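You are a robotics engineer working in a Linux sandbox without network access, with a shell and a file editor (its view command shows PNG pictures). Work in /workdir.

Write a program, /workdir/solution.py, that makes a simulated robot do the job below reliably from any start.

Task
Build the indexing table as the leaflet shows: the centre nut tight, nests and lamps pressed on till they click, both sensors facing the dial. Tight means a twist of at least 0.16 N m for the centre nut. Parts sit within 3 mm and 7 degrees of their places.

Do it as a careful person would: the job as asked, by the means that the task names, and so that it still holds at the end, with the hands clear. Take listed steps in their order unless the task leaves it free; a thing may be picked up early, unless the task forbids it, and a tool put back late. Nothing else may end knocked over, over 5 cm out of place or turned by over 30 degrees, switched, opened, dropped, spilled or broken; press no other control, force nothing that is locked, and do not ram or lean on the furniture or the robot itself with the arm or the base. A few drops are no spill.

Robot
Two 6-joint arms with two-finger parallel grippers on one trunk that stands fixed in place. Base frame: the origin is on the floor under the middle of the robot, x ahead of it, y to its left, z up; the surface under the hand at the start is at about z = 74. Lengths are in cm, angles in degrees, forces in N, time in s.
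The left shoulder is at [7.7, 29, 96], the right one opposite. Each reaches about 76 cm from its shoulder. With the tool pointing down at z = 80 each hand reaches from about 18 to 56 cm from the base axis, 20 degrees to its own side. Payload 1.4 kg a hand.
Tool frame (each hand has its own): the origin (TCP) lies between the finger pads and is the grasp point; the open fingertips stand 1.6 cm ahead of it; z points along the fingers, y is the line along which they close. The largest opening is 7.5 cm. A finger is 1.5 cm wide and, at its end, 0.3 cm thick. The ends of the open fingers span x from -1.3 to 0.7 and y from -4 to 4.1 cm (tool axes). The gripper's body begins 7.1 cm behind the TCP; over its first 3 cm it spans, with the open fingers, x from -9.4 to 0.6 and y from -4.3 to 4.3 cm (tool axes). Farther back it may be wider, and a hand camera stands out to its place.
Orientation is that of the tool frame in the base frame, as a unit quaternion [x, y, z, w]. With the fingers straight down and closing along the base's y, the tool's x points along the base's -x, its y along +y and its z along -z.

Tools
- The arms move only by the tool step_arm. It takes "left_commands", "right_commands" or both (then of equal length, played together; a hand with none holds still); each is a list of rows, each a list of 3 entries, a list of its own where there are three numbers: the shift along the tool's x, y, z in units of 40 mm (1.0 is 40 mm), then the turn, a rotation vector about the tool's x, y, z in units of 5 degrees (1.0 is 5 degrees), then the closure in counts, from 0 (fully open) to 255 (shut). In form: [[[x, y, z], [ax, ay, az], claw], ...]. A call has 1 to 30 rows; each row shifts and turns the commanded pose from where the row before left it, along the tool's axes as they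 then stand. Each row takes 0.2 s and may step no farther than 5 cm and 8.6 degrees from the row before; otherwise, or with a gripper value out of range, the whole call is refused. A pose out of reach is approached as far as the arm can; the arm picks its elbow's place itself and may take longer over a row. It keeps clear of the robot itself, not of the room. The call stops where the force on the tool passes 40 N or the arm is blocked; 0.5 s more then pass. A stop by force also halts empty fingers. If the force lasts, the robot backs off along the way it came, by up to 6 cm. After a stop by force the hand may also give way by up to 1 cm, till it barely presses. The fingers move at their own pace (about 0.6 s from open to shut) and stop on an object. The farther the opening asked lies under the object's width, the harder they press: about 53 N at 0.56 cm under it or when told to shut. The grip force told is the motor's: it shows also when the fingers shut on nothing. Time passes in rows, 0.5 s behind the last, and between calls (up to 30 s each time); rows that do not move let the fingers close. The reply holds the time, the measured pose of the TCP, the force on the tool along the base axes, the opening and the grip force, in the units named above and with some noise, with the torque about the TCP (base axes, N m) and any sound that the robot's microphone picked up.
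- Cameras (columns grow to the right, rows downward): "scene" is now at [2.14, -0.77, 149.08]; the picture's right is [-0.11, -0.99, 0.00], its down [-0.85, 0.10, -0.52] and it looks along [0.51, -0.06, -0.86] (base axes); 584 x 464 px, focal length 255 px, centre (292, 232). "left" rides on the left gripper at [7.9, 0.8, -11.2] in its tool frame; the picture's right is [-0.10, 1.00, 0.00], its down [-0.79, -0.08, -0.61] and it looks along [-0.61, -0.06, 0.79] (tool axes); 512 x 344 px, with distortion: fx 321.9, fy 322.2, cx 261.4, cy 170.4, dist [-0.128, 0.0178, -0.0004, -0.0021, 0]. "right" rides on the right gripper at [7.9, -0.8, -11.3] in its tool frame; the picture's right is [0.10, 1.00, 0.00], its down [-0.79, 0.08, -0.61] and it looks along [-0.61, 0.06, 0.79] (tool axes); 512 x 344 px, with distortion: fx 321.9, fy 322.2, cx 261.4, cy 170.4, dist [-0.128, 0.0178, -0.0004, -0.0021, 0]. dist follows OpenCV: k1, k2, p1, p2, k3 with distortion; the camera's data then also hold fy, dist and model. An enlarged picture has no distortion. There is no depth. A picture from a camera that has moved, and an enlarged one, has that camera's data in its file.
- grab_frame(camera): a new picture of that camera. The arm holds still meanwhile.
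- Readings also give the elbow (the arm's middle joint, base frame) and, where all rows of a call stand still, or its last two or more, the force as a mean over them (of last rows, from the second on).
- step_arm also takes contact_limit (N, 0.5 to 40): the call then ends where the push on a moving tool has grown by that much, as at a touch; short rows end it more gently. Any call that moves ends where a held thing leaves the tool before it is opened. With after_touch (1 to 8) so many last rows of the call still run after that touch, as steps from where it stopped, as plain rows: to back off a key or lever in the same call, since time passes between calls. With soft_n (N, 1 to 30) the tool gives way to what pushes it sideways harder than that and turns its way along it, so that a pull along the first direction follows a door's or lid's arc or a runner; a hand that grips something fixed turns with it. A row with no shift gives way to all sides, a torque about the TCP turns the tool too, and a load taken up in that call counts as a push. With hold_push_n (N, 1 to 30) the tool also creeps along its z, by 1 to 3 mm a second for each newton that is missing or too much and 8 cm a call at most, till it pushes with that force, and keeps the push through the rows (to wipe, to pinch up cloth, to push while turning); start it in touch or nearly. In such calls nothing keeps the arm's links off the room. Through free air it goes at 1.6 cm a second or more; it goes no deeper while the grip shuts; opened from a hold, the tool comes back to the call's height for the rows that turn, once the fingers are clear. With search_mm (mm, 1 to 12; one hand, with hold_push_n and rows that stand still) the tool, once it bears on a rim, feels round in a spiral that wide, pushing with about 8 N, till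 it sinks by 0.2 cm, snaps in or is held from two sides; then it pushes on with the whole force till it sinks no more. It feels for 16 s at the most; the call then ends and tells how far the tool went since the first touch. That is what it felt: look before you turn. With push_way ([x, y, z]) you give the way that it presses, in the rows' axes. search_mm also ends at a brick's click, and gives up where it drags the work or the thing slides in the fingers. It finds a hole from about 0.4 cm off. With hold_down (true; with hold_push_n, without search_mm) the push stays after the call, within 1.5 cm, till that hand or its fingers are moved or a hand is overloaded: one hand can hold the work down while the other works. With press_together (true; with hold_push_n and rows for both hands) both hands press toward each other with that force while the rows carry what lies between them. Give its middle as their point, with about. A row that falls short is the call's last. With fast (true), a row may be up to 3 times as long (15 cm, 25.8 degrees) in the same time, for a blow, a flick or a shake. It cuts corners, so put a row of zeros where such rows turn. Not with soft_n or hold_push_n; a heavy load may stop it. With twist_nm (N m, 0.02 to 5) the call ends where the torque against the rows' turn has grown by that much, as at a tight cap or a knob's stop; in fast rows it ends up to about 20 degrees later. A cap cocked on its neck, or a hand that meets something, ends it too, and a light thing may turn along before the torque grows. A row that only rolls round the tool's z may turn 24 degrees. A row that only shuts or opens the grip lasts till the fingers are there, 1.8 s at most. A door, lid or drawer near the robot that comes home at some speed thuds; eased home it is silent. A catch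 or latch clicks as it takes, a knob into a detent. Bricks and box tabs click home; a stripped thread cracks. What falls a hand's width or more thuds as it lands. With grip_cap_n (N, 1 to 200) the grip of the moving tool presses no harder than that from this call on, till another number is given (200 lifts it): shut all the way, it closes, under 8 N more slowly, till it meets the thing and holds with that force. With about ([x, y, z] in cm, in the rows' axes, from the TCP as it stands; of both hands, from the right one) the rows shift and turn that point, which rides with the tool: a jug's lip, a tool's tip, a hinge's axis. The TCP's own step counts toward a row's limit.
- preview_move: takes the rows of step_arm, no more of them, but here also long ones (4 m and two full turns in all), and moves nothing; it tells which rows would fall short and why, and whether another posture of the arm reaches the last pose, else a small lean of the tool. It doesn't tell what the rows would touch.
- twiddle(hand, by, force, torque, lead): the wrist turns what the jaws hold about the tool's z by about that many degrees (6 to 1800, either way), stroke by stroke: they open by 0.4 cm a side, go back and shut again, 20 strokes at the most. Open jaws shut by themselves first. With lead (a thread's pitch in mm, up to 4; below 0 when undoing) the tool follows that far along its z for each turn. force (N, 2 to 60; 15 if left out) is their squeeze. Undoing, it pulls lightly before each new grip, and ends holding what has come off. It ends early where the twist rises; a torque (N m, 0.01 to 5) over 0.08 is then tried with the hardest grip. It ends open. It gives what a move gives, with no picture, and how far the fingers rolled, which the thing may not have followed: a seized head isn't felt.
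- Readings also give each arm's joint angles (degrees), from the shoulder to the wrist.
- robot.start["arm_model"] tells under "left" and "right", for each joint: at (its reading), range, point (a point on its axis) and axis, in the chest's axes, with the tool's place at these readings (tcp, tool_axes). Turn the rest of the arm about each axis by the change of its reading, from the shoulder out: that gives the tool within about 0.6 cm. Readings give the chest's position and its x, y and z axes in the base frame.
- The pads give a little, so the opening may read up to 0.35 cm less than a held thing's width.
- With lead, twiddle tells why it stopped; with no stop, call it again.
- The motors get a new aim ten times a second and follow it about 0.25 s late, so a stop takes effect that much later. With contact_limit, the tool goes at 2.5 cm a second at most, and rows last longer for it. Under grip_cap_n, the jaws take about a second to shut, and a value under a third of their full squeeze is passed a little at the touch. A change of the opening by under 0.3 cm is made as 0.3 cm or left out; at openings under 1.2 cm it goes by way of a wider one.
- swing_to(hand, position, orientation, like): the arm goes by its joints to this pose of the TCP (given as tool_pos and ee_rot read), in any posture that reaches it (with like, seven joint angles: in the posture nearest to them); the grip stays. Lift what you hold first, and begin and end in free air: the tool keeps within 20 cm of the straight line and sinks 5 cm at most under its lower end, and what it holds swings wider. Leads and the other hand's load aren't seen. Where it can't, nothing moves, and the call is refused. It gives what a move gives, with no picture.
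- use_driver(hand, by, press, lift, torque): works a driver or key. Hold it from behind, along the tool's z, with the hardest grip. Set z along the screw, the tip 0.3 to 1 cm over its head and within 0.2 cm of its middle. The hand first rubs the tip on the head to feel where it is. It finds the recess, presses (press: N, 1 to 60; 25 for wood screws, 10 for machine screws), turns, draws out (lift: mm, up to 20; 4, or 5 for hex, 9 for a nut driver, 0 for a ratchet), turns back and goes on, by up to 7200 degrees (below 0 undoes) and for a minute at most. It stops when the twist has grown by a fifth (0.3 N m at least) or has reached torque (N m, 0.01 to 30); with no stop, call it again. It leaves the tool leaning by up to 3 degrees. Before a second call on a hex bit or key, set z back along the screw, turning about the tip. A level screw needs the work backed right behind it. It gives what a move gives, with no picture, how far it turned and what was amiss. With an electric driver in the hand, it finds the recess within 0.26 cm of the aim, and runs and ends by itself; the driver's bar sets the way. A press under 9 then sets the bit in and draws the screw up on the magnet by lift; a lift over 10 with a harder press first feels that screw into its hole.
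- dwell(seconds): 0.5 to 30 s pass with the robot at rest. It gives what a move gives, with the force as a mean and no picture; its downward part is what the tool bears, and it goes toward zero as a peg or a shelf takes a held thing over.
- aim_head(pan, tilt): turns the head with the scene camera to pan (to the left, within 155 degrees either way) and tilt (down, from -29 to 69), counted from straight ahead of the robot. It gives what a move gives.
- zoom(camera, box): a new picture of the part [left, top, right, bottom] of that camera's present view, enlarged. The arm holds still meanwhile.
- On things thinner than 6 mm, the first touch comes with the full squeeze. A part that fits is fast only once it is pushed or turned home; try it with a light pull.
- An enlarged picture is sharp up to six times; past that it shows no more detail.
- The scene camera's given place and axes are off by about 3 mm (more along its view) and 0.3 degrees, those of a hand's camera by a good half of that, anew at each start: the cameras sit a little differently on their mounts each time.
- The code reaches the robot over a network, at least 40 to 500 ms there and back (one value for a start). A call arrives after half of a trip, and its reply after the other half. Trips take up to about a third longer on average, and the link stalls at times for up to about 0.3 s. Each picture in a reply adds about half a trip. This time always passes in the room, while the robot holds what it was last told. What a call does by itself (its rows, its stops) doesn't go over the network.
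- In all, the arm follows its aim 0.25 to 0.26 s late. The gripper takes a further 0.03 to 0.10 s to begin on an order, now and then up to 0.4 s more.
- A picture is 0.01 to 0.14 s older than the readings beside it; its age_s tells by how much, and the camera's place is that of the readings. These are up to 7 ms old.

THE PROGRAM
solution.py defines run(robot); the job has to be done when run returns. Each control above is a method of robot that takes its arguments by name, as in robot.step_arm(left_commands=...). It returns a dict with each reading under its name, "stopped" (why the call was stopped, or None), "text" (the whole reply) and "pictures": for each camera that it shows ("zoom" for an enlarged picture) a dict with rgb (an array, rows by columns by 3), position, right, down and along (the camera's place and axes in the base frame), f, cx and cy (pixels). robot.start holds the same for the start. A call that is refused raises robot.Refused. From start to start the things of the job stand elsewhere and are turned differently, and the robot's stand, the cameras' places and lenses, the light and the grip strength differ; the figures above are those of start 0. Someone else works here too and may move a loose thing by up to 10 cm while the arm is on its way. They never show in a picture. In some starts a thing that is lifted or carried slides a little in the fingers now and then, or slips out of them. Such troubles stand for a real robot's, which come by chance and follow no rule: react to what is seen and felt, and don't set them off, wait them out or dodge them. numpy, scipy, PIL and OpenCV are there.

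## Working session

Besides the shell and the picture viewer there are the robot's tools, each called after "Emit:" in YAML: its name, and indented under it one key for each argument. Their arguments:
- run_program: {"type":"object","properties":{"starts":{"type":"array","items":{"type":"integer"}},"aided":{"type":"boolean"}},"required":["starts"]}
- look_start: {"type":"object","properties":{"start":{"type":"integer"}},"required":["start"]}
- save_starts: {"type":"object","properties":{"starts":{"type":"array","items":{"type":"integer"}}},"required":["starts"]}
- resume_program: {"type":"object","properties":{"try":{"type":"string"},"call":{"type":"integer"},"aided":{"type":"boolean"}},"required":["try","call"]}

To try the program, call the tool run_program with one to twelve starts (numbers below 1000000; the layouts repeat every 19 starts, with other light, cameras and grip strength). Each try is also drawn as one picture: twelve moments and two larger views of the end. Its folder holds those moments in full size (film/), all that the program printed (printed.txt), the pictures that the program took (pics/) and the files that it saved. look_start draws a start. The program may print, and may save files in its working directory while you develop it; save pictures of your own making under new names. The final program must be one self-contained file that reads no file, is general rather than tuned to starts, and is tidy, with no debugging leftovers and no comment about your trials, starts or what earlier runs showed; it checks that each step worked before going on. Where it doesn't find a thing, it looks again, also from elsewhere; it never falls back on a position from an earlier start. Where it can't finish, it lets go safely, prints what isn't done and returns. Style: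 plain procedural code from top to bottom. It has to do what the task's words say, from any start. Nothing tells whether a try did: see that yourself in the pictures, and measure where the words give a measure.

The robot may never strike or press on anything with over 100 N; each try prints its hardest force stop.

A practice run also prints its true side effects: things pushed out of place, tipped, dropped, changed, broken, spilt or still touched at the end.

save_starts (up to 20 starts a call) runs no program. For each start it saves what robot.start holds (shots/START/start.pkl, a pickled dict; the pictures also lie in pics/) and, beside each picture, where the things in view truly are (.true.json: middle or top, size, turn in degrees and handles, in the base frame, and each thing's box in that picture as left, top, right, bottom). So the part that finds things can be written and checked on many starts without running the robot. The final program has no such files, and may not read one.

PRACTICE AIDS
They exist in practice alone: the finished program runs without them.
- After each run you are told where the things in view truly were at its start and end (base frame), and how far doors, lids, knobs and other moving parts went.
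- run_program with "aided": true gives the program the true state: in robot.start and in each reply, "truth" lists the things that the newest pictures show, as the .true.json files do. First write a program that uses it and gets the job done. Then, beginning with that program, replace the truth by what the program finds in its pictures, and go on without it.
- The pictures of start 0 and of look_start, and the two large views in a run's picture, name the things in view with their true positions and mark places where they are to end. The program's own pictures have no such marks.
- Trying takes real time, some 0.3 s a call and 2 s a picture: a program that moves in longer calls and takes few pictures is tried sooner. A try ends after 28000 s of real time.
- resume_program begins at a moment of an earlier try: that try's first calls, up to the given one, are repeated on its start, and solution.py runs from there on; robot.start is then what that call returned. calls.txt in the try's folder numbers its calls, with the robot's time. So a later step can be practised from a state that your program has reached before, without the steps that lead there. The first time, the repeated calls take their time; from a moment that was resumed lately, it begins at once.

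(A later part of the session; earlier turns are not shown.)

```bash
cd /workdir && cat src/3_vision.py src/4_survey.py
```

```text
# ---------------------------------------------------------------- fitting models to pictures

COLOURS = ("red", "orange", "yellow", "green", "blue", "black", "white", "grey", "bench")
BENCH_RGB = np.array([124.0, 140.0, 150.0])


def as_view(picture, gain=1.0):
    """A picture with its camera as a pose, its colours scaled by gain."""
    axes = np.array([picture["right"], picture["down"], picture["along"]], float).T
    return dict(rgb=(np.asarray(picture["rgb"]) * gain).astype(np.float32), f=picture["f"],
                centre=np.array([picture["cx"], picture["cy"]], float),
                pose=frame(picture["position"], Rotation.from_matrix(axes).as_matrix()))


def project(view, points):
    local = apply(inv(view["pose"]), points)
    return local[..., :2] / np.maximum(local[..., 2:], 0.5) * view["f"] + view["centre"]


def on_plane(view, pixels, z):
    pixels = np.asarray(pixels, float)
    rays = np.concatenate([(pixels - view["centre"]) / view["f"], np.ones(pixels.shape[:-1] + (1,))], -1)
    rays = rays @ view["pose"][:3, :3].T
    return view["pose"][:3, 3] + rays * (z - view["pose"][2, 3]) / np.minimum(rays[..., 2:], -1e-3)


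def inside(view, pixels, margin=3):
    size = np.array(view["rgb"].shape[1::-1])
    return ((pixels > margin) & (pixels < size - 1 - margin)).all(-1)


def rim_edges(solid, eye, name):
    """The visible points of a solid's top or foot rim, as rows of place, direction and slop."""
    top = name != "f"
    up, z, bevel = 2 * top - 1, solid["z"][top], solid["bevels"][top]
    outward = solid["outward"]
    over_side = ((eye[:2] - solid["points"]) * outward).sum(1)
    over_end = up * (eye[2] - z)
    side_shows = (over_side > 0) & (solid["z"][1] > solid["z"][0])
    crease = side_shows & (over_end > 0)
    inward = np.where(crease, 0.5, (over_side + over_end > 0) == side_shows)
    return np.c_[solid["points"] - outward * (bevel * inward)[:, None], z - up * bevel * (1 - inward),
                 outward[:, ::-1] * [-1, 1], np.zeros(len(outward)),
                 solid["slop"] + crease * bevel * 0.6][(side_shows | (over_end > 0)) & ~(crease & (name == "T"))]


def side_edges(solid, eye):
    """The visible points of a solid's upright edges, as rows of place, direction and slop."""
    facing = ((eye[:2] - solid["outline"]) * solid["normal"]).sum(1) > 0
    shows = facing | np.roll(facing, 1)
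    corners, slop = solid["outline"][shows], solid["slop"] + 0.03 * (facing & np.roll(facing, 1))[shows]
    if "radius" in solid and len(corners):
        middle = np.degrees(np.arctan2(eye[1], eye[0]))
        half = np.degrees(np.arccos(min(1, solid["radius"] / norm(eye[:2]))))
        corners, slop = arc((0, 0), solid["radius"], middle - half, middle + half, 2), np.full(2, solid["slop"])
    z0, z1 = solid["z"][0] + solid["bevels"][0], solid["z"][1] - solid["bevels"][1]
    count = int(np.clip((z1 - z0) / 0.19, 2, 16))
    heights = np.tile(z0 + (z1 - z0) * (np.arange(count) + 0.5) / count, len(corners))
    return np.c_[np.repeat(corners, count, 0), heights, np.tile([0, 0, 1], (len(heights), 1)), np.repeat(slop, count)]


def model_edges(model, eye):
    """The edge points that face the eye, as rows of place, direction, slop and the solid's index."""
    edges = [np.zeros((0, 8))]
    for index, solid in enumerate(model):
        local = apply(inv(solid["pose"]), eye)
        for name in solid["lines"]:
            rows = side_edges(solid, local) if name == "s" else rim_edges(solid, local, name)
            edges.append(np.c_[apply(solid["pose"], rows[:, :3]), rows[:, 3:6] @ solid["pose"][:3, :3].T,
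                               rows[:, 6], np.full(len(rows), index)])
    return np.vstack(edges)


def hidden(points, eye, solids, grow, owners=-1):
    """Which points lie behind one of the convex solids, grown by so much, other than their own."""
    behind = np.zeros(len(points), bool)
    for index, solid in enumerate(solids):
        if solid["planes"] is None:
            continue
        planes = solid["planes"] @ inv(solid["pose"])
        near = points @ planes[:, :3].T + planes[:, 3] - grow
        far = planes[:, :3] @ eye + planes[:, 3] - grow
        some = np.flatnonzero(~((near > 0) & (far > 0)).any(1) & (owners != index))
        near = near[some]
        crossing = near / np.where(np.abs(near - far) < 1e-9, 1e-9, near - far)
        behind[some] |= np.where(near > 0, crossing, 0).max(1) < np.where(far > 0, crossing, 1).min(1)
    return behind


def visible_edges(view, model, T, blockers):
    """The rows of model_edges that show in a view, their pixels, and their normals in the picture."""
    eye = apply(inv(T), view["pose"][:3, 3])
    edges = model_edges(model, eye)
    edges = edges[inside(view, project(view, apply(T, edges[:, :3])))]
    edges = edges[~hidden(edges[:, :3], eye, model, -0.03, edges[:, 7])]
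    edges = edges[~hidden(apply(T, edges[:, :3]), view["pose"][:3, 3], blockers, 0.08)]
    pixels = project(view, apply(T, edges[:, :3]))
    along = project(view, apply(T, edges[:, :3] + 0.01 * edges[:, 3:6])) - pixels
    return edges, pixels, along[:, ::-1] * [1, -1] / (norm(along)[:, None] + 1e-12)


def edge_offsets(view, pixels, normals, reach):
    """How far along each normal the nearest clear edge lies, and how much it counts."""
    if "soft" not in view:
        view["soft"] = cv2.GaussianBlur(view["rgb"], (0, 0), 0.8)
    steps = np.arange(-reach - 2, reach + 3)
    profile = 0
    for aside in (-1.5, 0, 1.5):
        spots = pixels[:, None] + steps[:, None] * normals[:, None] + aside * normals[:, None, ::-1] * [1, -1]
        profile = profile + cv2.remap(view["soft"], spots.astype(np.float32), None, cv2.INTER_LINEAR,
                                      borderMode=cv2.BORDER_REPLICATE) / 3
    slope = norm(profile[:, 2:] - profile[:, :-2]) / 2
    before, here, after, steps = slope[:, :-2], slope[:, 1:-1], slope[:, 2:], steps[2:-2]
    peaks = (here >= before) & (here > after) & (here > 1.5)
    score = peaks * here / (here + 12) * np.exp(-(steps / reach) ** 2)
    best = np.arange(len(pixels)), score.argmax(1)
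    before, here, after, found = before[best], here[best], after[best], peaks[best]
    offsets = steps[best[1]] + found * 0.5 * (before - after) / np.minimum(before - 2 * here + after, -1e-6)
    return offsets, found * here / (here + 6)


def fit(view, model, T, spread, blockers=(), reaches=(6, 4, 3, 2)):
    """Refines a pose that is known to within spread (three shifts, three turns, in its own axes).

    Gives the pose, the share of the model's edges that the picture bears out, and the
    information matrix of the picture.
    """
    prior, firmness = T, np.asarray(spread, float) ** -2
    for reach in reaches:
        edges, pixels, normals = visible_edges(view, model, T, blockers)
        if len(edges) < 10:
            return dict(pose=prior, share=0.0, info=np.zeros((6, 6)), count=0)
        points = edges[:, :3]
        pixels_per_cm = view["f"] / np.median(norm(apply(T, points) - view["pose"][:3, 3]))
        grain, slop = max(1, pixels_per_cm / 35), edges[:, 6] * pixels_per_cm
        offsets, weights = edge_offsets(view, pixels, normals, int(round(reach * grain)))
        J = np.array([((project(view, apply(nudged(T, 1e-3 * axis), points)) - pixels) * normals).sum(1)
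                      for axis in np.eye(6)]).T / 1e-3
        step = np.zeros(6)
        for scale in np.maximum(reach / np.array([1, 2, 4, 5]), 0.7):
            scale = np.hypot(scale * grain, slop)
            trust = weights / (1 + ((offsets - J @ step) / scale) ** 2) ** 2 / (2 * scale) ** 2
            info = J.T @ (trust[:, None] * J)
            step = np.linalg.solve(info + np.diag(firmness), J.T @ (trust * offsets) - firmness * step_to(prior, T))
        T = nudged(T, step)
    share = np.mean((weights > 0) & (np.abs(offsets - J @ step) < 1.2 * grain + slop))
    return dict(pose=T, share=share, info=info, count=len(points))


def colour_classes(rgb):
    """The index in COLOURS of each pixel of a picture that is balanced on the bench."""
    hue, saturation, value = cv2.split(cv2.cvtColor(rgb, cv2.COLOR_RGB2HSV))
    warmth = (rgb[..., 0] + 1) / (rgb[..., 2] + 1)
    vivid = (saturation > 0.5) & (value * saturation > 32)
    tests = [vivid & ((hue < 13) | (hue > 320)), vivid & (hue < 36), vivid & (hue < 80), vivid & (hue < 185),
             vivid, value < 58, (warmth > 0.92) & (value > 188), warmth > 0.91]
    return np.select(tests, range(len(tests)), len(tests)).astype(np.uint8)


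def cropped(view, middle, radius, pixels_per_cm):
    """The part of a view round a point, at a given scale, with maps of its edges and colours."""
    scale = pixels_per_cm * norm(middle - view["pose"][:3, 3]) / view["f"]
    half = int(radius * pixels_per_cm * 1.25) + 8
    shift = half - project(view, middle) * scale
    warp = np.c_[scale * np.eye(2), shift]
    size = (2 * half + 1, 2 * half + 1)
    soft = cv2.GaussianBlur(view["rgb"], (0, 0), 0.4 / scale) if scale < 0.5 else view["rgb"]
    rgb = cv2.warpAffine(soft, warp, size, borderMode=cv2.BORDER_REPLICATE)
    known = cv2.warpAffine(np.ones(view["rgb"].shape[:2], np.uint8), warp, size) > 0
    soft = cv2.GaussianBlur(rgb, (0, 0), 0.7)
    dx, dy = cv2.Sobel(soft, -1, 1, 0) / 8, cv2.Sobel(soft, -1, 0, 1) / 8
    total = np.hypot(norm(dx), norm(dy))
    edges = [(norm(dx * np.cos(a) + dy * np.sin(a)) / (total + 1e-3)) ** 8 * total / (total + 8)
             for a in np.arange(8) * np.pi / 8]
    classes = colour_classes(rgb)
    colours = [(classes == i) for i in range(len(COLOURS))]
    colours[COLOURS.index("grey")] |= colours[COLOURS.index("white")]
    maps = np.array([cv2.GaussianBlur((m * known).astype(np.float32), (0, 0), 0.8) for m in edges + colours])
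    return dict(rgb=rgb, maps=maps, known=known, pose=view["pose"], f=view["f"] * scale,
                centre=view["centre"] * scale + shift)


def faces(corners):
    """The foot, the top and the sides of a prism, from its two rings of corners."""
    sides = np.stack([corners[0], np.roll(corners[0], 1, 0), np.roll(corners[1], 1, 0), corners[1]], 1)
    return [corners[0], corners[1], *sides]


def paint(canvas, corners, value, convex):
    corners = np.round(np.clip(corners, -3000, 3000) * 16).astype(np.int32)
    for polygon in [cv2.convexHull(corners.reshape(-1, 2))] if convex else faces(corners):
        cv2.fillPoly(canvas, [np.ascontiguousarray(polygon)], value, shift=4)


def silhouette(view, model, T):
    """For each pixel 1 + the index of the colour that the model has there; 255 for any, 0 for none."""
    canvas = np.zeros(view["rgb"].shape[:2], np.uint8)
    for solid in model:
        value = COLOURS.index(solid["colour"]) + 1 if solid["colour"] else 255
        paint(canvas, project(view, apply(T @ solid["pose"], solid["corners"])), value, solid["planes"] is not None)
    return canvas


def match(crop, model, T, reach, blockers=()):
    """Slides the model's edges and colours over a crop; gives the best score and the pixel shift."""
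    _, pixels, normals = visible_edges(crop, model, T, blockers)
    pixels = np.round(pixels).astype(int)
    keep = crop["known"][pixels[:, 1], pixels[:, 0]]
    if keep.sum() < 10:
        return 0.0, np.zeros(2)
    layers = np.round(np.arctan2(normals[keep, 1], normals[keep, 0]) / np.pi * 8).astype(int) % 8
    groups = [(layers, pixels[keep, 1], pixels[keep, 0], 1.0)]
    labels = silhouette(crop, model, T)
    free = crop["known"] & (silhouette(crop, blockers, np.eye(4)) == 0)
    rows, columns = np.nonzero((labels > 0) & (labels < 255) & free)
    if len(rows):
        layers = labels[rows, columns].astype(int) + 7
        groups.append((layers, rows, columns, 0.5))
        around = cv2.dilate(labels, np.ones((7, 7), np.uint8)) > 0
        rows, columns = np.nonzero(around & (labels == 0) & free)
        groups.append((np.full(len(rows), np.bincount(layers).argmax()), rows, columns, -0.5))
    padded = np.pad(crop["maps"], ((0, 0), (reach, reach), (reach, reach)))
    windows = np.lib.stride_tricks.sliding_window_view(padded, (2 * reach + 1,) * 2, (1, 2))
    score = 0
    for layers, rows, columns, weight in groups:
        pick = np.linspace(0, len(rows) - 1, min(len(rows), 250)).astype(int)
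        score = score + weight * windows[layers[pick], rows[pick], columns[pick]].sum(0) / max(len(pick), 1)
    row, column = np.unravel_index(score.argmax(), score.shape)
    return float(score.max()), np.array([column, row]) - reach


def extent(model):
    """The middle of a model and the radius of a ball round it."""
    corners = np.vstack([apply(solid["pose"], solid["corners"]).reshape(-1, 3) for solid in model])
    middle = (corners.min(0) + corners.max(0)) / 2
    return middle, norm(corners - middle).max()


def search(view, model, guesses, radius, blockers=(), pixels_per_cm=8):
    """The best of the guessed poses, each slid sideways by up to radius, and its score."""
    middle, size = extent(model)
    crop = cropped(view, guesses[0][:3, 3], norm(middle) + size + radius, pixels_per_cm)
    best, best_score = guesses[0], 0.0
    for T in guesses:
        score, shift = match(crop, model, T, int(radius * pixels_per_cm), blockers)
        if score > best_score:
            point = apply(T, middle)
            best, best_score = frame(on_plane(crop, project(crop, point) + shift, point[2]) - point) @ T, score
    return best, best_score


# ---------------------------------------------------------------- surveying the bench

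BENCH = [prism(rectangle(65, 130), 0, 0, "bench", lines="t")]
LEAFLET = [prism(rectangle(29.7, 42.0), -0.5, 0, "grey", frame((0, 0, 0.3), rot("y", -59)) @ flat(14.85), "t")]


def bench_gain(view):
    """Factors that give the bench top its standard colour."""
    x, y = np.meshgrid(np.arange(30, 70.0), np.arange(-55, 55.0))
    pixels = project(view, np.c_[x.ravel(), y.ravel(), np.full(x.size, BENCH_Z)])
    columns, rows = pixels[inside(view, pixels)].astype(int).T
    return BENCH_RGB / np.median(view["rgb"][rows, columns], 0)


def stitched(views):
    """One view from enlarged pieces of the same picture."""
    centre = np.max([view["centre"] for view in views], 0)
    corners = [np.round(centre - view["centre"]).astype(int) for view in views]
    height, width = views[0]["rgb"].shape[:2]
    rgb = np.zeros((*(np.max(corners, 0)[::-1] + (height, width)), 3), np.float32)
    for view, (left, top) in zip(views, corners):
        rgb[top:top + height, left:left + width] = view["rgb"]
    return dict(rgb=rgb, f=views[0]["f"], centre=centre, pose=views[0]["pose"])


def find_base(view):
    guesses = [flat(46, 0, PLATE_Z, yaw) for yaw in range(-20, 21, 4)]
    pose, _ = search(view, BASE, guesses, 24, pixels_per_cm=2.5)
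    pose, _ = search(view, BASE, [pose @ flat(yaw=yaw) for yaw in (-2, -1, 0, 1, 2)], 2, pixels_per_cm=5)
    return fit(view, BASE, pose, (2, 2, 1, 0.3, 0.3, 3), reaches=(12, 8, 5, 3, 3))


def find_leaflet(view, base):
    guesses = [base @ flat(27, 0, -PLATE_HEIGHT, yaw) for yaw in range(-20, 21, 2)]
    pose, _ = search(view, LEAFLET, guesses, 16, placed(BASE, base), pixels_per_cm=2.5)
    return fit(view, LEAFLET, pose, (2, 2, 0.3, 0.3, 2, 3))


def find_bench(view, base):
    return search(view, BENCH, [base @ flat(13.5, -2, -PLATE_HEIGHT)], 15, pixels_per_cm=1.5)[0]


def colour_spots(view, mask):
    """The pixels deepest inside the patches of a mask, a part's width apart."""
    depth = cv2.distanceTransform(cv2.medianBlur(mask.astype(np.uint8), 5), cv2.DIST_L2, 3)
    pixels_per_cm = view["f"] / 85
    spots = []
    while depth.max() > 0.28 * pixels_per_cm and len(spots) < 30:
        row, column = np.unravel_index(depth.argmax(), depth.shape)
        spots.append((column, row))
        cv2.circle(depth, (int(column), int(row)), int(depth.max() * 1.2 + 1.5 * pixels_per_cm), 0, -1)
    return spots


def main_colour(kind):
    colours = [solid["colour"] for solid in KINDS[kind]["model"]]
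    return next((colour for colour in colours if colour not in (None, "black")), "black")


def yaws_of(kind, step=10):
    return np.arange(0, KINDS[kind]["turn"] or step, step)


def locate(view, kind, guesses, radius, blockers, height_spread=0.03):
    """Searches near the guesses for a part that rests there; gives its fit and a score."""
    model = KINDS[kind]["model"]
    pose, _ = search(view, model, guesses, radius, blockers)
    spread = (0.5, 0.5, height_spread, 0.1, 0.1, 8 if KINDS[kind]["turn"] else 0.01)
    found = fit(view, model, pose, spread, blockers)
    found["score"] = search(view, model, [found["pose"]], 0.15, blockers)[1] + found["share"] - 1
    return found


def find_parts(view, wanted, bench, fixed):
    """Finds on the bench as many of each kind as are wanted; gives a list of (kind, pose)."""
    free = silhouette(view, BENCH, bench) > 0
    free &= cv2.dilate(silhouette(view, fixed, np.eye(4)), np.ones((7, 7), np.uint8)) == 0
    classes = colour_classes(cv2.GaussianBlur(view["rgb"], (0, 0), 1.0))
    parts, blockers = [], list(fixed)
    for kind in (kind for kind in KINDS if kind in wanted):
        model = KINDS[kind]["model"]
        middle, size = extent(model)
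        shades = [COLOURS.index(c) for c in (("grey", "white") if main_colour(kind) == "grey" else [main_colour(kind)])]
        height = 5.5 if kind == "post" else middle[2]
        found = []
        for spot in colour_spots(view, free & np.isin(classes, shades)):
            x, y, _ = on_plane(view, spot, BENCH_Z + height)
            guesses = [flat(x, y, BENCH_Z, yaw) for yaw in yaws_of(kind)]
            found.append(locate(view, kind, guesses, 0.5 * size + 0.5, blockers))
        taken = []
        for best in sorted(found, key=lambda f: -f["score"]):
            apart = all(norm(best["pose"][:2, 3] - pose[:2, 3]) > 2.5 for pose in taken)
            if apart and len(taken) < wanted.count(kind) and best["score"] > 0.35:
                taken.append(best["pose"])
                parts.append((kind, best["pose"]))
                blockers += placed(model, best["pose"])
                free &= cv2.dilate(silhouette(view, model, best["pose"]), np.ones((5, 5), np.uint8)) == 0
    return parts


def park(job, arm):
    """Takes a hand out of the head camera's way."""
    side = SIDES[arm.hand]
    pose = frame((14, 58 * side, 101), tool_turn(60 * side, 0))
    if norm(tool_pose(arm)[:3, 3] - pose[:3, 3]) < 3:
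        return
    if job.base is None:
        follow(job, arm, forward(arm.hand, np.linspace(arm.motors, inverse(arm.hand, pose)[0], 20)))
    else:
        travel(job, arm, pose)


def bench_pictures(job):
    """The head camera's whole view, and its view of the bench enlarged four times."""
    for arm in job.arms.values():
        park(job, arm)
    picture = job.robot.grab_frame(camera="scene")["pictures"]["scene"]
    gain = bench_gain(as_view(picture))
    wide = as_view(picture, gain)
    size = np.array(wide["rgb"].shape[1::-1])
    piece = size // 4
    corners = project(wide, [(x, y, z) for x in (20, 86) for y in (-74, 74) for z in (BENCH_Z, BENCH_Z + 7)])
    low, high = np.clip(corners.min(0), 0, size), np.clip(corners.max(0), 0, size)
    starts = [np.linspace(a, b - n, int(np.ceil((b - a) / (n - 2)))).astype(int) for a, b, n in zip(low, high, piece)]
    boxes = [np.r_[left, top, (left, top) + piece].tolist() for left in starts[0] for top in starts[1]]
    close = stitched([as_view(job.robot.zoom(camera="scene", box=box)["pictures"]["zoom"], gain) for box in boxes])
    return wide, close
```

```bash
cd /workdir && cat src/5_arms.py src/7_steps.py src/8_job.py
```

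```text
# ---------------------------------------------------------------- the arms

SIDES = {"left": 1, "right": -1}
UPPER_ARM = 26.4
FOREARM = np.array([-6, 0, 24.5])
WRIST = 7.4
HAND = np.array([4.4, 0, 16.63])
FULL_STRETCH = UPPER_ARM + norm(FOREARM)
JOINT_RANGE = np.array([[-145, -88, 2, -88, -88, -118], [145, 118, 175, 88, 88, 118]])
FRICTION = np.array([0.17, 0.65, 0.4, 0.28, 0.27, 0.27])    # how far a moving joint trails its aim
DROOP = np.array([0, 0.2, -0.4, 0.28, 0, 0])                # how far it trails whichever way it goes
BACKLASH = np.array([0.14, 0, 0, 0, 0.05, 0.05])
OPENING = 7.5

# An arm's errors: six joint offsets, a shift of the shoulder, three sags, six of the camera's mount.
USUAL_ERRORS = np.r_[np.zeros(9), 0.2, 0.25, 0.05, np.zeros(6)]
ERROR_SPREAD = np.r_[0.6, 0.6, 0.6, 3, 3, 4, 1, 1, 0.5, [0.12] * 3, [0.12] * 3, [0.17] * 3]


def shoulder(hand):
    return np.array([6, 30 * SIDES[hand], 96.0])


def forward(hand, joints):
    """The tool's pose at these joint angles; a list of them gives a stack of poses."""
    swing, lift, elbow, pitch, yaw, roll = np.asarray(joints, float).T
    wrist = rot("y", lift + elbow + pitch)
    R = wrist @ rot("x", yaw) @ rot("z", roll)
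    place = [2, 0, 0] + rot("y", lift)[..., 2] * UPPER_ARM + rot("y", lift + elbow) @ FOREARM
    return frame(shoulder(hand), rot("z", swing)) @ frame(place + wrist[..., 2] * WRIST + R @ HAND, R)


def inverse(hand, T):
    """The joint angles for a pose or a stack of poses, and how far the arm has to stretch."""
    x, y, z = (T[..., :3, 3] - T[..., :3, :3] @ HAND - shoulder(hand)).T
    swing = np.degrees(np.arctan2(y, x))
    R = rot("z", -swing) @ T[..., :3, :3]
    pitch = np.arctan2(R[..., 0, 2], R[..., 2, 2]) % (2 * np.pi)
    out, up = np.hypot(x, y) - 2 - WRIST * np.sin(pitch), z - WRIST * np.cos(pitch)
    stretch, fore = np.hypot(out, up), norm(FOREARM)
    bend = np.arccos(np.clip((stretch ** 2 - UPPER_ARM ** 2 - fore ** 2) / (2 * UPPER_ARM * fore), -1, 0.99))
    lift = np.arctan2(out, up) - np.arctan2(fore * np.sin(bend), UPPER_ARM + fore * np.cos(bend))
    elbow = bend + np.arctan2(-FOREARM[0], FOREARM[2])
    rest = [lift, elbow, pitch - lift - elbow, -np.arcsin(R[..., 1, 2]), np.arctan2(R[..., 1, 0], R[..., 1, 1])]
    return np.stack([swing, *np.degrees(rest)], -1), stretch


def tool_turn(yaw, tilt):
    """Fingers down and closing level, leaning by tilt toward the bearing yaw."""
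    return rot("z", yaw) @ rot("y", -np.asarray(tilt, float)) @ np.diag([-1.0, 1, -1])


def joint_errors(errors, joints):
    """What the true joint angles have beyond the motors': offsets, and sag under the arm's weight."""
    angles = np.radians(np.cumsum(joints[..., 1:4], -1) + [0, -13.8, 0])
    levers = np.cumsum((np.sin(angles) * [2.6, 2.5, 1.5])[..., ::-1], -1)[..., ::-1] - [4, 2.5, 0.4]
    extra = np.zeros(joints.shape)
    extra[..., 1:4] = levers * errors[9:12]
    return errors[:6] + extra


def true_pose(arm, joints, errors):
    return frame(errors[6:9]) @ forward(arm.hand, joints + joint_errors(errors, joints))


def tool_pose(arm):
    return true_pose(arm, arm.motors + arm.slack, arm.errors)


def camera_pose(arm):
    return tool_pose(arm) @ nudged(arm.mount, arm.errors[12:])


def read_pose(hand, reply):
    return frame(reply[hand + "_tool_pos"], Rotation.from_quat(reply[hand + "_ee_rot"]).as_matrix())


def new_arm(hand, start):
    pose = read_pose(hand, start)
    motors = inverse(hand, pose)[0]
    gap = start[hand + "_finger_gap"]
    return SimpleNamespace(hand=hand, motors=motors, aim=motors, way=np.ones(6), slack=np.zeros(6),
                           mount=inv(pose) @ as_view(start["pictures"][hand])["pose"], errors=USUAL_ERRORS,
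                           sightings=[], gap=gap, asked_gap=gap, force=np.zeros(3), gain=1.0, load=None, hold=None)


def take_readings(job, reply):
    for arm in job.arms.values():
        motors = inverse(arm.hand, read_pose(arm.hand, reply))[0]
        arm.slack = np.clip(arm.slack - (motors - arm.motors), -BACKLASH, BACKLASH)
        arm.motors = motors
        arm.gap = reply[arm.hand + "_finger_gap"]
        arm.force = np.array(reply[arm.hand + "_wrist_force"])
    return reply


def rows_through(arm, aims, pace):
    """Rows for step_arm that lead from the present aim through these joint angles."""
    aims = np.vstack([arm.aim, aims])
    poses = forward(arm.hand, aims)
    steps = np.array([step_to(a, b) for a, b in zip(poses, poses[1:])])
    effort = np.r_[0, np.cumsum(np.maximum(norm(steps[:, :3]) / pace, norm(steps[:, 3:]) / 7.5) + 1e-6)]
    count = int(np.ceil(effort[-1])) + 1
    speed = np.minimum(np.minimum(np.arange(count), np.arange(count)[::-1]) + 1, 2.0)
    marks = np.r_[0, np.cumsum(speed)] / speed.sum() * effort[-1]
    poses = forward(arm.hand, np.array([np.interp(marks, effort, angles) for angles in aims.T]).T)
    return [as_row(arm, step_to(a, b)) for a, b in zip(poses, poses[1:])]


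def as_row(arm, step):
    closure = int(round(255 * (1 - arm.asked_gap / OPENING)))
    return [(step[:3] / 4).tolist(), (step[3:] / 5).tolist(), closure]


def play(job, arm, rows, **options):
    """Plays any number of rows, until they end or are stopped."""
    for first in range(0, len(rows), 30):
        reply = job.robot.step_arm(**{arm.hand + "_commands": rows[first:first + 30]}, **options)
        take_readings(job, reply)
        if reply["stopped"]:
            break
    return reply


def follow(job, arm, poses, pace=4.0, **options):
    """Leads the true tool through poses, aiming ahead of each joint by its friction."""
    goals = inverse(arm.hand, frame(-arm.errors[6:9]) @ np.array(poses))[0]
    goals = np.clip(goals - joint_errors(arm.errors, goals), *(JOINT_RANGE + [[1], [-1]]))
    reached, lead = arm.motors + arm.slack, arm.aim - arm.motors - arm.slack
    origin, aims = reached, []
    for goal in goals:
        moving = np.abs(goal - reached) > 0.05
        way = np.where(moving, np.sign(goal - reached), arm.way)
        anew = (way != arm.way) | (np.abs(goal - origin) > 8)
        lead = np.where(anew, DROOP + way * (FRICTION + BACKLASH), lead)
        reached, arm.way = np.where(moving, goal, reached), way
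        aims.append(reached + lead)
    rows = rows_through(arm, aims, pace)
    arm.aim = aims[-1]
    return play(job, arm, rows, **options)


def line(start, end):
    """Poses on the straight way to end, about a centimetre apart."""
    step = step_to(start, end)
    count = int(max(norm(step[:3]), norm(step[3:]) / 4)) + 1
    return [nudged(start, step * share) for share in np.arange(1, count + 1) / count]


def move(job, arm, goal, pace=2.0, **options):
    return follow(job, arm, line(tool_pose(arm), goal), pace, **options)


def set_gap(job, arm, gap, **options):
    arm.asked_gap = min(gap, OPENING)
    return play(job, arm, [as_row(arm, np.zeros(6))], **options)


# ---------------------------------------------------------------- the gripper and its camera

def hull(corners):
    corners = np.array(corners, float)
    planes = np.unique(ConvexHull(corners).equations.round(6), axis=0)
    return dict(corners=corners, planes=planes, pose=np.eye(4), colour=None)


def box(xs, ys, zs):
    return hull([(x, y, z) for x in xs for y in ys for z in zs])


def finger(side):
    """A finger whose inner face lies at y = 0."""
    sections = [(1.7, -0.55, 0.3), (-1, -3.1, 0.9), (-3.7, -5.8, 1.9), (-5.3, -7.4, 2.5)]
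    return hull([(x, side * y, z) for z, back, thick in sections for x in (back, 0.7) for y in (0, thick)])


def filling(solids, spacing):
    """Points spread through convex solids."""
    points = []
    for solid in solids:
        corners = apply(solid["pose"], solid["corners"].reshape(-1, 3))
        shares = np.linspace(0, 1, int(norm(np.ptp(corners, axis=0)) / spacing) + 2)[:, None, None, None]
        points.append((corners[:, None] * (1 - shares) + corners[None] * shares).reshape(-1, 3))
    points = np.vstack(points)
    return points[np.unique(np.round(points / spacing), axis=0, return_index=True)[1]]


FINGERS = {side: finger(side) for side in (1, -1)}
BODY = [box((-9.4, 0.7), (-5.5, 5.5), (-7.1, -5.3)), box((-9.4, 0.7), (-4.5, 4.5), (-21, -7.1)),
        box((0.7, 7.5), (-1.5, 1.5), (-13.5, -11)), hull([(x, y, z) for y in (-2.3, 2.3) for x, z in
                                                        ((6.9, -12.2), (9, -10.5), (10.7, -12.6), (8.6, -14.3))])]
FINGER_POINTS = filling([FINGERS[1]], 0.6)
BODY_POINTS = filling(BODY, 1.6)


def fingers_at(gap):
    return [dict(FINGERS[side], pose=flat(y=side * gap / 2)) for side in (1, -1)]


def finger_points(gap):
    points = FINGER_POINTS + [0, gap / 2, 0]
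    return np.r_[points, points * [1, -1, 1]]


def in_the_way(arm):
    """The solids of a hand that hide things from its camera: the fingers and what they hold."""
    solids = fingers_at(arm.gap)
    if arm.load is not None:
        solids += placed(KINDS[arm.load.kind]["model"], arm.hold)
    return placed(solids, tool_pose(arm))


def hand_view(job, arm, middle=None, radius=None):
    """A picture of the hand's camera: all of it, or enlarged round a ball."""
    wide = job.wide[arm.hand]
    size = np.array(wide["rgb"].shape[1::-1], float)
    centre, half = size / 2, size / 2
    if middle is not None:
        view = dict(wide, pose=camera_pose(arm))
        half = half * np.clip(radius * wide["f"] / norm(middle - view["pose"][:3, 3]) / half[1], 0.25, 1)
        centre = np.clip(project(view, middle), half, size - half)
    picture = job.robot.zoom(camera=arm.hand, box=np.r_[centre - half, centre + half].tolist())["pictures"]["zoom"]
    return dict(as_view(picture, arm.gain), pose=camera_pose(arm))


def note_sighting(job, arm, found):
    """Keeps a fit of the base plate for the arm's calibration."""
    scatter = np.linalg.inv(found["info"] + 1e-3 * np.eye(6)) + np.diag(np.repeat([0.04, 0.08], 3) ** 2)
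    arm.sightings.append((arm.motors + arm.slack, inv(camera_pose(arm)) @ found["pose"],
                          np.linalg.inv(np.linalg.cholesky(scatter))))


def calibrate(job, arm):
    """Fits the arm's errors to all its sightings of the base plate."""
    joints, seen, weights = map(np.array, zip(*arm.sightings))

    def residuals(errors):
        miss = inv(job.base) @ true_pose(arm, joints, errors) @ nudged(arm.mount, errors[12:]) @ seen
        steps = np.c_[miss[:, :3, 3], np.degrees(Rotation.from_matrix(miss[:, :3, :3]).as_rotvec())]
        return np.r_[(weights @ steps[..., None]).ravel(), (errors - USUAL_ERRORS) / ERROR_SPREAD]

    arm.errors = least_squares(residuals, arm.errors, loss="soft_l1", f_scale=2, x_scale=ERROR_SPREAD).x


# ---------------------------------------------------------------- the steps of the leaflet

def leaflet_steps():
    """Each step: the kind of part, the step that it sits on (None: the base plate), its pose on
    that, how far it slides down, and how it is fastened."""
    def step(name, kind, on, seat, rise, fasten=None):
        return SimpleNamespace(name=name, kind=kind, on=on, seat=seat, rise=rise, fasten=fasten, part=None)

    steps = [step("tall bush", "tall bush", None, flat(), 7.7),
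             step("short bush", "short bush", None, flat(0, -7), 3.3),
             step("crank", "crank", None, flat(0, -7, 1.2, -90), 2.1),
             step("star wheel", "star wheel", None, flat(z=1.8), 5.9),
             step("dial", "dial", "star wheel", flat(z=2.6), 3.3),
             step("centre nut", "nut", None, flat(z=6.6), 1.1, "screw")]
    stations = {"blue": 90, "green": 0, "yellow": -90, "red": 180}
    steps += [step("nest for " + shade, "nest", "dial", flat(yaw=yaw) @ flat(5.35, 0, 0.6), 0.6, "click")
              for shade, yaw in stations.items()]
    steps += [step(shade + " workpiece", shade + " workpiece", "nest for " + shade, flat(z=0.8), 1.1)
              for shade in stations]
    posts = {"left": flat(0, 9.6, 0, -90), "far": flat(9.6, 0, 0, 180)}
    steps += [step(side + " post", "post", None, seat, 1.5) for side, seat in posts.items()]
    steps += [step(side + " sensor", "sensor", side + " post", flat(z=6.2), 1.0) for side in posts]
    steps += [step("green lamp", "green lamp", None, flat(8.5, -12.5, 1.4), 0.7, "click"),
              step("red lamp", "red lamp", "green lamp", flat(z=3.25), 0.75, "click")]
    return {entry.name: entry for entry in steps}


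def survey(job):
    """Finds the base plate, the leaflet and the loose parts with the head camera."""
    wide, close = bench_pictures(job)
    found = find_base(close)
    if job.base is None:
        job.base = flat(*found["pose"][:2, 3], PLATE_Z, yaw_of(found["pose"]))
    wide["pose"] = close["pose"] = job.base @ inv(found["pose"]) @ close["pose"]
    job.leaflet = find_leaflet(wide, job.base)["pose"]
    job.bench = find_bench(wide, job.base)
    wanted = [step.kind for step in job.steps.values() if step.part is None]
    job.parts = [step.part for step in job.steps.values() if step.part is not None]
    fixed = scenery(job) + placed(LEAFLET, job.leaflet)
    job.parts += [SimpleNamespace(kind=kind, pose=pose) for kind, pose in find_parts(close, wanted, job.bench, fixed)]


def calibrate_on_base(job, arm):
    """Looks at the base plate from several sides and fits the arm's errors."""
    middle = apply(job.base, (1.5, -2, 0))
    x, y, _ = middle - shoulder(arm.hand)
    for turn, tilt, distance in ((0, 0, 32), (-55, 5, 29), (-20, 25, 27), (20, 0, 25), (55, 15, 27)):
        R = tool_turn(np.degrees(np.arctan2(y, x)) + turn, tilt + np.arange(0, 30, 5))
        poses = frame(middle - R @ (distance * np.array([-0.42, 0, 0.9]) + arm.mount[:3, 3]), R)
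        poses[:, 2, 3] = np.maximum(poses[:, 2, 3], PLATE_Z + 13)
        travel(job, arm, poses[(strain(arm.hand, poses) + 0.1 * np.arange(len(poses))).argmin()])
        view = hand_view(job, arm)
        if not arm.sightings:
            on_plate = silhouette(view, BASE[:1], job.base) > 0
            arm.gain = arm.gain * 146 / np.median(view["rgb"][on_plate], 0)
            view = hand_view(job, arm)
        blockers = in_the_way(arm) + scenery(job)[len(BASE):]
        guesses = [job.base @ flat(yaw=yaw) for yaw in range(-8, 9, 2)]
        pose, _ = search(view, BASE, guesses, 4, blockers, pixels_per_cm=4)
        found = fit(view, BASE, pose, (2, 2, 2, 5, 5, 5), blockers, (14, 10, 7, 5, 3, 2))
        if found["share"] > 0.45:
            note_sighting(job, arm, found)
            calibrate(job, arm)


def settle(job, arm, goal, point, sideways=0.05, upright=0.15, tries=4):
    """Moves until a point of the tool is where the goal pose has it."""
    for _ in range(tries):
        move(job, arm, goal)
        miss = apply(tool_pose(arm), point) - apply(goal, point)
        if norm(miss[:2]) < sideways and abs(miss[2]) < upright:
            return True
    return False


def close_view(job, arm, kind, pose, spare=1.0):
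    middle, size = extent(KINDS[kind]["model"])
    return hand_view(job, arm, apply(pose, middle), size + spare)


def pick_up(job, arm, part, grip):
    kind = KINDS[part.kind]
    arm.asked_gap = kind["width"] + JAW_PLAY
    travel(job, arm, raised(part.pose @ grip, HOVER))
    guesses = [part.pose @ flat(yaw=yaw) for yaw in ((-8, 0, 8) if kind["turn"] else (0,))]
    found = locate(close_view(job, arm, part.kind, part.pose), part.kind, guesses, 1.0,
                   in_the_way(arm) + scenery(job, part), 0.15)
    if found["score"] < 0.3:
        return False
    move(job, arm, raised(found["pose"] @ grip, 0.8))
    settle(job, arm, found["pose"] @ grip, (0, 0, 1.1), 0.15, 0.12)
    hold = inv(tool_pose(arm)) @ found["pose"]
    set_gap(job, arm, 0)
    if abs(arm.gap - kind["width"]) > 0.6:
        return False
    hold[1, 3] = 0
    arm.load, arm.hold, part.pose = part, hold, None
    return True


def measure_hold(job, arm):
    kind, guess = arm.load.kind, tool_pose(arm) @ arm.hold
    view = close_view(job, arm, kind, guess, 0.6)
    blockers = placed(fingers_at(arm.gap), tool_pose(arm))
    pose, _ = search(view, KINDS[kind]["model"], [guess], 0.5, blockers, 16)
    found = fit(view, KINDS[kind]["model"], pose, (0.3, 0.3, 0.3, 2, 2, 3 if KINDS[kind]["turn"] else 0.01), blockers, (10, 6, 4, 3))
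    arm.hold = inv(tool_pose(arm)) @ found["pose"]
    return found


def see_base(job, arm):
    """The pose of the base plate as this arm sees it now."""
    view = hand_view(job, arm)
    model = BASE + [solid for step in job.steps.values() if step.part is not None
                    for solid in placed(KINDS[step.kind]["model"], inv(job.base) @ step.part.pose)]
    found = fit(view, model, job.base, (0.2, 0.2, 0.2, 0.3, 0.3, 0.3), in_the_way(arm))
    if found["share"] > 0.4:
        note_sighting(job, arm, found)
    return found


def new_job(robot):
    job = SimpleNamespace(robot=robot, base=None, steps=leaflet_steps(), parts=[],
                          arms={hand: new_arm(hand, robot.start) for hand in SIDES},
                          wide={hand: as_view(robot.start["pictures"][hand]) for hand in SIDES})
    take_readings(job, robot.aim_head(pan=0, tilt=58))
    return job
```

```bash
cd /workdir && cat src/6_plan.py devhooks.py build.py x1.py lib.py
```

```text
# ---------------------------------------------------------------- keeping clear and choosing grips

CELL = 0.25
GRID_CORNER = np.array([-20, -110.0])
GRID_SHAPE = (880, 520)
TILTS = np.arange(-45, 56, 5)
BEARINGS = np.arange(0, 360, 10)
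JAW_PLAY = 1.6      # how much wider than a part the jaws stand while they go round it
HOVER = 3.0


def scenery(job, without=None):
    """The solids of the base plate and of all parts that lie somewhere."""
    solids = placed(BASE, job.base)
    for part in job.parts:
        if part is not without and part.pose is not None:
            solids += placed(KINDS[part.kind]["model"], part.pose)
    return solids


def height_map(job, without=None):
    """The height of whatever stands over each cell of the bench."""
    stairs = [prism(rectangle(2, 43), 0, min(3.4 * (i + 1), 27), None, flat(2 * i + 0.7)) for i in range(9)]
    solids = scenery(job, without) + placed(stairs, job.leaflet)
    shapes = [(apply(solid["pose"], solid["corners"]), solid["planes"] is not None) for solid in solids]
    ground = np.full(GRID_SHAPE, BENCH_Z, np.float32)
    for corners, convex in sorted(shapes, key=lambda shape: shape[0][..., 2].max()):
        paint(ground, (corners[..., :2] - GRID_CORNER) / CELL, float(corners[..., 2].max()), convex)
    return ground


def widened(ground, margin):
    size = 2 * int(round(margin / CELL)) + 1
    return cv2.dilate(ground, cv2.getStructuringElement(cv2.MORPH_ELLIPSE, (size, size)))


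def headroom(ground, poses, points):
    """For each pose, the least height of the points over the ground."""
    world = (poses[:, :3, :3] @ points.T + poses[:, :3, 3:]).astype(np.float32)
    columns = np.clip((world[:, 0] - GRID_CORNER[0]) / CELL + 0.5, 0, GRID_SHAPE[1] - 1).astype(int)
    rows = np.clip((world[:, 1] - GRID_CORNER[1]) / CELL + 0.5, 0, GRID_SHAPE[0] - 1).astype(int)
    return (world[:, 2] - ground[rows, columns]).min(1)


def travel(job, arm, goal):
    """Takes the tool to a pose: straight up, across just over all that is in the way, straight down."""
    start = tool_pose(arm)
    ends = inverse(arm.hand, frame(-arm.errors[6:9]) @ np.array([start, goal]))[0]
    count = int(np.abs(ends[1] - ends[0]).max() / 1.5) + 2
    poses = frame(arm.errors[6:9]) @ forward(arm.hand, np.linspace(*ends, count))
    points = np.r_[finger_points(arm.gap), finger_points(max(arm.gap, arm.asked_gap)), BODY_POINTS]
    if arm.load is not None:
        points = np.r_[points, apply(arm.hold, bulk(arm.load.kind))]
    lift = np.maximum(0, 2.2 - headroom(widened(height_map(job), 2.0), poses, points))
    heights = maximum_filter1d(poses[:, 2, 3] + lift, 5, mode="nearest")
    poses[:, 2, 3] = np.minimum(np.maximum.accumulate(heights), np.maximum.accumulate(heights[::-1])[::-1])
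    path = line(start, poses[0]) + list(poses) + line(poses[-1], goal)
    return follow(job, arm, path, 4.0 if arm.load is None else 3.0)


def bulk(kind):
    """Points on the outside of a part."""
    return np.vstack([apply(solid["pose"], solid["corners"]).reshape(-1, 3) for solid in KINDS[kind]["model"]])


def grips_of(kind):
    """Tool poses in the part's frame, by tilt and bearing, with the fingertips at the part's grip height."""
    tilt, bearing = np.meshgrid(TILTS, BEARINGS, indexing="ij")
    R = tool_turn(bearing, tilt)
    pad = R @ [0.07, 0, 1.1]
    lowest = (R @ FINGERS[1]["corners"].T)[..., 2, :].min(-1)
    return frame(np.stack([-pad[..., 0], -pad[..., 1], KINDS[kind]["tips"] - lowest], -1), R)


def strain(hand, poses):
    """A cost that grows toward the limits of the arm, and is infinite at them."""
    joints, stretch = inverse(hand, poses)
    room = np.minimum(joints - JOINT_RANGE[0], JOINT_RANGE[1] - joints)
    room = np.c_[room - [5, 5, 5, 5, 5, 8], (FULL_STRETCH - 0.7 - stretch) * 6]
    return np.where(room.min(1) > 0, (np.maximum(0, 1 - room / 15) ** 2).sum(1), np.inf)


def grip_costs(hand, kind, pose, grounds, rise):
    """How awkward each grip is on a part at this pose, coming from so far above."""
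    poses = (pose @ grips_of(kind)).reshape(-1, 4, 4)
    cost = np.maximum(strain(hand, poses), strain(hand, raised(poses, rise)))
    cost += np.repeat(np.where(TILTS < 0, TILTS / 25, TILTS / 45) ** 2, len(BEARINGS))
    usable = np.flatnonzero(np.isfinite(cost))
    tight, roomy, wide = grounds
    width = KINDS[kind]["width"]
    fingers = np.r_[finger_points(width), finger_points(width + JAW_PLAY)]
    for ground, points, needed, penalty in ((tight, fingers, 0.1, np.inf), (roomy, BODY_POINTS, 0.6, np.inf),
                                            (roomy, fingers, 0.1, 0.6), (wide, BODY_POINTS, 2.0, 0.6)):
        cost[usable[headroom(ground, poses[usable], points) < needed]] += penalty
    return cost.reshape(len(TILTS), len(BEARINGS))


def askew(kind):
    """For each bearing, by how much the jaws would stand off the part's flats."""
    flats = KINDS[kind]["flats"]
    return np.abs(wrapped(BEARINGS, flats)) if flats else np.zeros(len(BEARINGS))


def cheapest(kind, at_start, at_end):
    """The cost of the best grip that suits both ends of a carry, and its indices at either end."""
    period = KINDS[kind]["turn"] or 10
    alike = (BEARINGS[:, None] - BEARINGS[None]) % period == 0
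    total = at_start[:, :, None] + at_end[:, None, :] + np.where(alike, 0, np.inf)
    tilt, first, second = np.unravel_index(total.argmin(), total.shape)
    return total.min(), (tilt, first), (tilt, second)


def free_spots(job, kind, ground):
    """Clear places on the bench, near the robot, where a part can be put down and gripped anew."""
    radius = norm(bulk(kind)[:, :2]).max()
    room = cv2.distanceTransform((ground <= BENCH_Z).astype(np.uint8), cv2.DIST_L2, 5) * CELL - radius
    rows, columns = np.mgrid[0:GRID_SHAPE[0]:4, 0:GRID_SHAPE[1]:4].reshape(2, -1)
    spots = np.c_[np.c_[columns, rows] * CELL + GRID_CORNER, np.full(len(rows), BENCH_Z)]
    edge = (np.array([32.5, 65]) - np.abs(apply(inv(job.bench), spots)[:, :2])).min(1)
    usable = (edge > radius + 1.5) & (room[rows, columns] > 1.5)
    spots, room = spots[usable], room[rows, columns][usable]
    left, right = (np.abs(norm(spots[:, :2] - shoulder(hand)[:2]) - 38) for hand in SIDES)
    return [spots[(away + 4 * np.maximum(0, 5 - room)).argmin()] for away in (left, right, np.maximum(left, right))]


def plan_carry(job, part, seat, rise):
    """Chooses a hand and a grip that take a part to its seat, or else to a spot from where that works.

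    Gives None where nothing works.
    """
    kind, grips = part.kind, grips_of(part.kind)
    ground = height_map(job, without=part)
    grounds = [widened(ground, margin) for margin in (0.25, 0.9, 2.0)]
    square = np.where(askew(kind) > 0, np.inf, 0)
    lying = {hand: grip_costs(hand, kind, part.pose, grounds, HOVER) for hand in SIDES}
    seated = {hand: grip_costs(hand, kind, seat, grounds, rise + HOVER) + square for hand in SIDES}
    plans = []
    for hand in SIDES:
        cost, first, second = cheapest(kind, lying[hand] + square, seated[hand])
        plans.append(SimpleNamespace(cost=cost, hand=hand, grip=grips[first], release=grips[second], spot=None))
    for spot in free_spots(job, kind, ground) if min(plan.cost for plan in plans) > 2.0 else ():
        there = {hand: grip_costs(hand, kind, flat(*spot), grounds, HOVER) for hand in SIDES}
        for turn, yaw in enumerate(BEARINGS[BEARINGS < (KINDS[kind]["turn"] or 10)]):
            turned = {hand: np.roll(there[hand], -turn, 1) for hand in SIDES}
            onward = min(cheapest(kind, turned[hand] + square, seated[hand])[0] for hand in SIDES)
            for hand in SIDES:
                loosely = np.where(askew(kind) > 30, np.inf, askew(kind) / 10)
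                cost, first, second = cheapest(kind, lying[hand] + loosely, turned[hand])
                plans.append(SimpleNamespace(cost=cost + onward + 1.5, hand=hand, grip=grips[first],
                                             release=grips[second], spot=flat(*spot, yaw)))
    best = min(plans, key=lambda plan: plan.cost)
    return best if np.isfinite(best.cost) else None


# ======== dev hooks
import pickle, time, os, base64, traceback
np.set_printoptions(precision=2,suppress=True,linewidth=200)
_LOG=open('log.txt','w'); _N=[0,0,0.]; _T0=time.time()
def log(*a):
    print('[%d %.0f]'%(_N[1],_N[2]),*[round(float(x),3) if isinstance(x,(float,np.floating)) else x for x in a],file=_LOG,flush=True)
def _draw(view,items,blockers=()):
    im=np.clip(view['rgb'][:,:,::-1],0,255).astype(np.uint8).copy()
    for (model,T),col in zip(items,[(0,255,255),(255,0,255),(0,255,0),(0,128,255)]*19):
        X,u,n=visible_edges(view,model,T,blockers)
        for x,y in u: cv2.circle(im,(int(x*16),int(y*16)),9,col,-1,cv2.LINE_AA,4)
    return im
_fit=fit; KEEP=[False]
def fit(view,model,T,spread,blockers=(),reaches=(6,4,3,2)):
    f=_fit(view,model,T,spread,blockers,reaches)
    if view['rgb'].shape[1]==512:
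        _N[0]+=1; os.makedirs('f',exist_ok=True)
        im=_draw(view,[(model,f['pose'])],blockers); cv2.putText(im,'%d c%d %.2f'%(_N[0],_N[1],f['share']),(4,14),0,.5,(0,0,255),1)
        cv2.imwrite('f/%03d.jpg'%_N[0],im)
        name=next((k for k,v in KINDS.items() if v['model'] is model),'model')
        log('   fit',_N[0],name,'share %.2f n %d'%(f['share'],f['count']),step_to(T,f['pose']))
        if KEEP[0]: pickle.dump(dict(rgb=cv2.imencode('.png',np.clip(view['rgb'],0,255).astype('uint8'))[1],view={k:view[k] for k in('f','centre','pose')},name=name,T=T,pose=f['pose'],blockers=blockers,spread=spread,model=model),open('f/%03d.pkl'%_N[0],'wb'))
    return f
class _Robot:
    def __init__(s,r): s._r=r; s.start=r.start; s.Refused=r.Refused; s.last=r.start
    def __getattr__(s,n):
        def call(**kw):
            r=getattr(s._r,n)(**kw); _N[1]+=1
            if 'time_s' in r: _N[2]=r['time_s']; s.last=r
            opts={k:v for k,v in kw.items() if not k.endswith('commands')}
            if n not in('zoom','grab_frame'):
                h=kw.get('hand') or ('left' if 'left_commands' in kw else 'right')
                extra={k:v for k,v in r.items() if k not in s.start and k not in('stopped','text','pictures','truth') and 'allow' not in k and 'mean' not in k}
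                if VERBOSE[0] or r.get('stopped') or extra: log('  ',n,h[0],len(kw.get(h+'_commands',[])),opts or '','F',r.get(h+'_wrist_force'),'gap',r.get(h+'_finger_gap'),r.get(h+'_finger_force'),r.get('stopped') or '',extra or '')
            return r
        return call
VERBOSE=[True]
def checkpoint(job,name):
    d={k:v for k,v in vars(job).items() if k not in('robot','wide')}
    d['wide']={h:dict(v,rgb=np.zeros((344,512,0))) for h,v in job.wide.items()}
    pickle.dump((d,_N[1]),open(f'ck_{name}.pkl','wb')); log('checkpoint',name,'call',_N[1])
def restore(robot,blob):
    d,n=pickle.loads(base64.b64decode(blob)); _N[1]=n
    return SimpleNamespace(robot=robot,**d)
def shot(job,name,cam='scene',at=None,mag=5):
    p=job.robot.grab_frame(camera=cam)['pictures'][cam]
    if at is not None:
        v=as_view(p); size=np.array(p['rgb'].shape[1::-1]); c=np.clip(project(v,at),size/mag/2,size-size/mag/2)
        p=job.robot.zoom(camera=cam,box=np.r_[c-size/mag/2,c+size/mag/2].tolist())['pictures']['zoom']
    cv2.imwrite(f's_{name}.jpg',p['rgb'][:,:,::-1]); return p

_play=play; _DYN=[]
def play(job,arm,rows,**o):
    r=_play(job,arm,rows,**o)
    _DYN.append((arm.hand,arm.aim.copy(),arm.motors.copy(),arm.way.copy(),r[arm.hand+'_wrist_force'],r[arm.hand+'_torque'],len(rows),bool(o) or bool(r['stopped'])))
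    if len(_DYN)%10==0: pickle.dump(_DYN,open('dyn.pkl','wb'))
    return r
# usage: build.py [exp.py [checkpoint.pkl]]  -> solution.py
import sys,glob,base64
s=''.join(open(f).read() for f in sorted(glob.glob('/workdir/src/[1-8]_*.py')))
if len(sys.argv)>1:
    s+=open('/workdir/devhooks.py').read()
    if len(sys.argv)>2: s+='BLOB=%r\n'%base64.b64encode(open(sys.argv[2],'rb').read())
    s+=open(sys.argv[1]).read()
open('/workdir/solution.py','w').write(s.rstrip('\n')+'\n'); compile(s,'solution','exec')
def run(robot):
    robot=_Robot(robot); KEEP[0]=True
    job=new_job(robot); survey(job); log('base',job.base[:3,3],len(job.parts))
    VERBOSE[0]=False
    for arm in job.arms.values():
        calibrate_on_base(job,arm); log(arm.hand,arm.errors); park(job,arm)
    checkpoint(job,'cal'); VERBOSE[0]=True
    st=job.steps['tall bush']; part=next(p for p in job.parts if p.kind==st.kind)
    plan=plan_carry(job,part,job.base@st.seat,st.rise); arm=job.arms[plan.hand]
    log('pick',pick_up(job,arm,part,plan.grip))
    goal=job.base@st.seat@plan.release@inv(plan.grip)   # part pose
    goal=job.base@st.seat@plan.release@arm.hold; goal=flat(*(job.base@st.seat)[:3,3],yaw_of(goal))
    travel(job,arm,raised(goal@inv(arm.hold),st.rise+2.5))
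    h0=arm.hold; measure_hold(job,arm); log('hold',step_to(h0,arm.hold),arm.hold[:3,3])
    for up in(1.6,0.9,0.5):
        b=see_base(job,arm); g=b['pose']@inv(job.base)@goal
        log('part rel',step_to(g,tool_pose(arm)@arm.hold))
        move(job,arm,raised(g@inv(arm.hold),st.rise+up))
    b=see_base(job,arm); g=b['pose']@inv(job.base)@goal
    log('part rel',step_to(g,tool_pose(arm)@arm.hold))
    checkpoint(job,'hover')
    for z in(7.2,6.6,6.0,5,3,1,0.3,0,-.3,-.6):
        move(job,arm,raised(g@inv(arm.hold),z),1.0); log(z,'part rel',step_to(g,tool_pose(arm)@arm.hold),'lag',arm.aim-arm.motors)
    h0=arm.hold; measure_hold(job,arm); log('hold',step_to(h0,arm.hold))
    set_gap(job,arm,4.4); part.pose=goal; st.part=part; arm.load=None
    move(job,arm,raised(tool_pose(arm),9)); see_base(job,arm)
import glob,pickle,time,os
for f in sorted(glob.glob('/workdir/src/[1-8]_*.py')): exec(compile(open(f).read(),f,'exec'))
np.set_printoptions(precision=2,suppress=True,linewidth=170)
def draw(view,items,sc=1,blockers=()):
    im=cv2.resize(np.clip(view['rgb'][:,:,::-1],0,255).astype(np.uint8),None,fx=sc,fy=sc,interpolation=cv2.INTER_CUBIC)
    for (model,T),col in zip(items,[(0,255,255),(255,0,255),(0,255,0),(0,128,255)]*19):
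        X,u,n=visible_edges(view,model,T,blockers)
        for x,y in (u+.5)*sc-.5: cv2.circle(im,(int(x*16),int(y*16)),10,col,-1,cv2.LINE_AA,4)
    return im
def sheet(ims,cols,fn='v/a.png',sc=1):
    h=max(i.shape[0] for i in ims); w=max(i.shape[1] for i in ims); M=np.zeros((-(-len(ims)//cols)*h,cols*w,3),np.uint8)
    for k,i in enumerate(ims): r,c=divmod(k,cols); M[r*h:r*h+i.shape[0],c*w:c*w+i.shape[1]]=i
    cv2.imwrite(fn,cv2.resize(M,None,fx=sc,fy=sc,interpolation=cv2.INTER_AREA))
```

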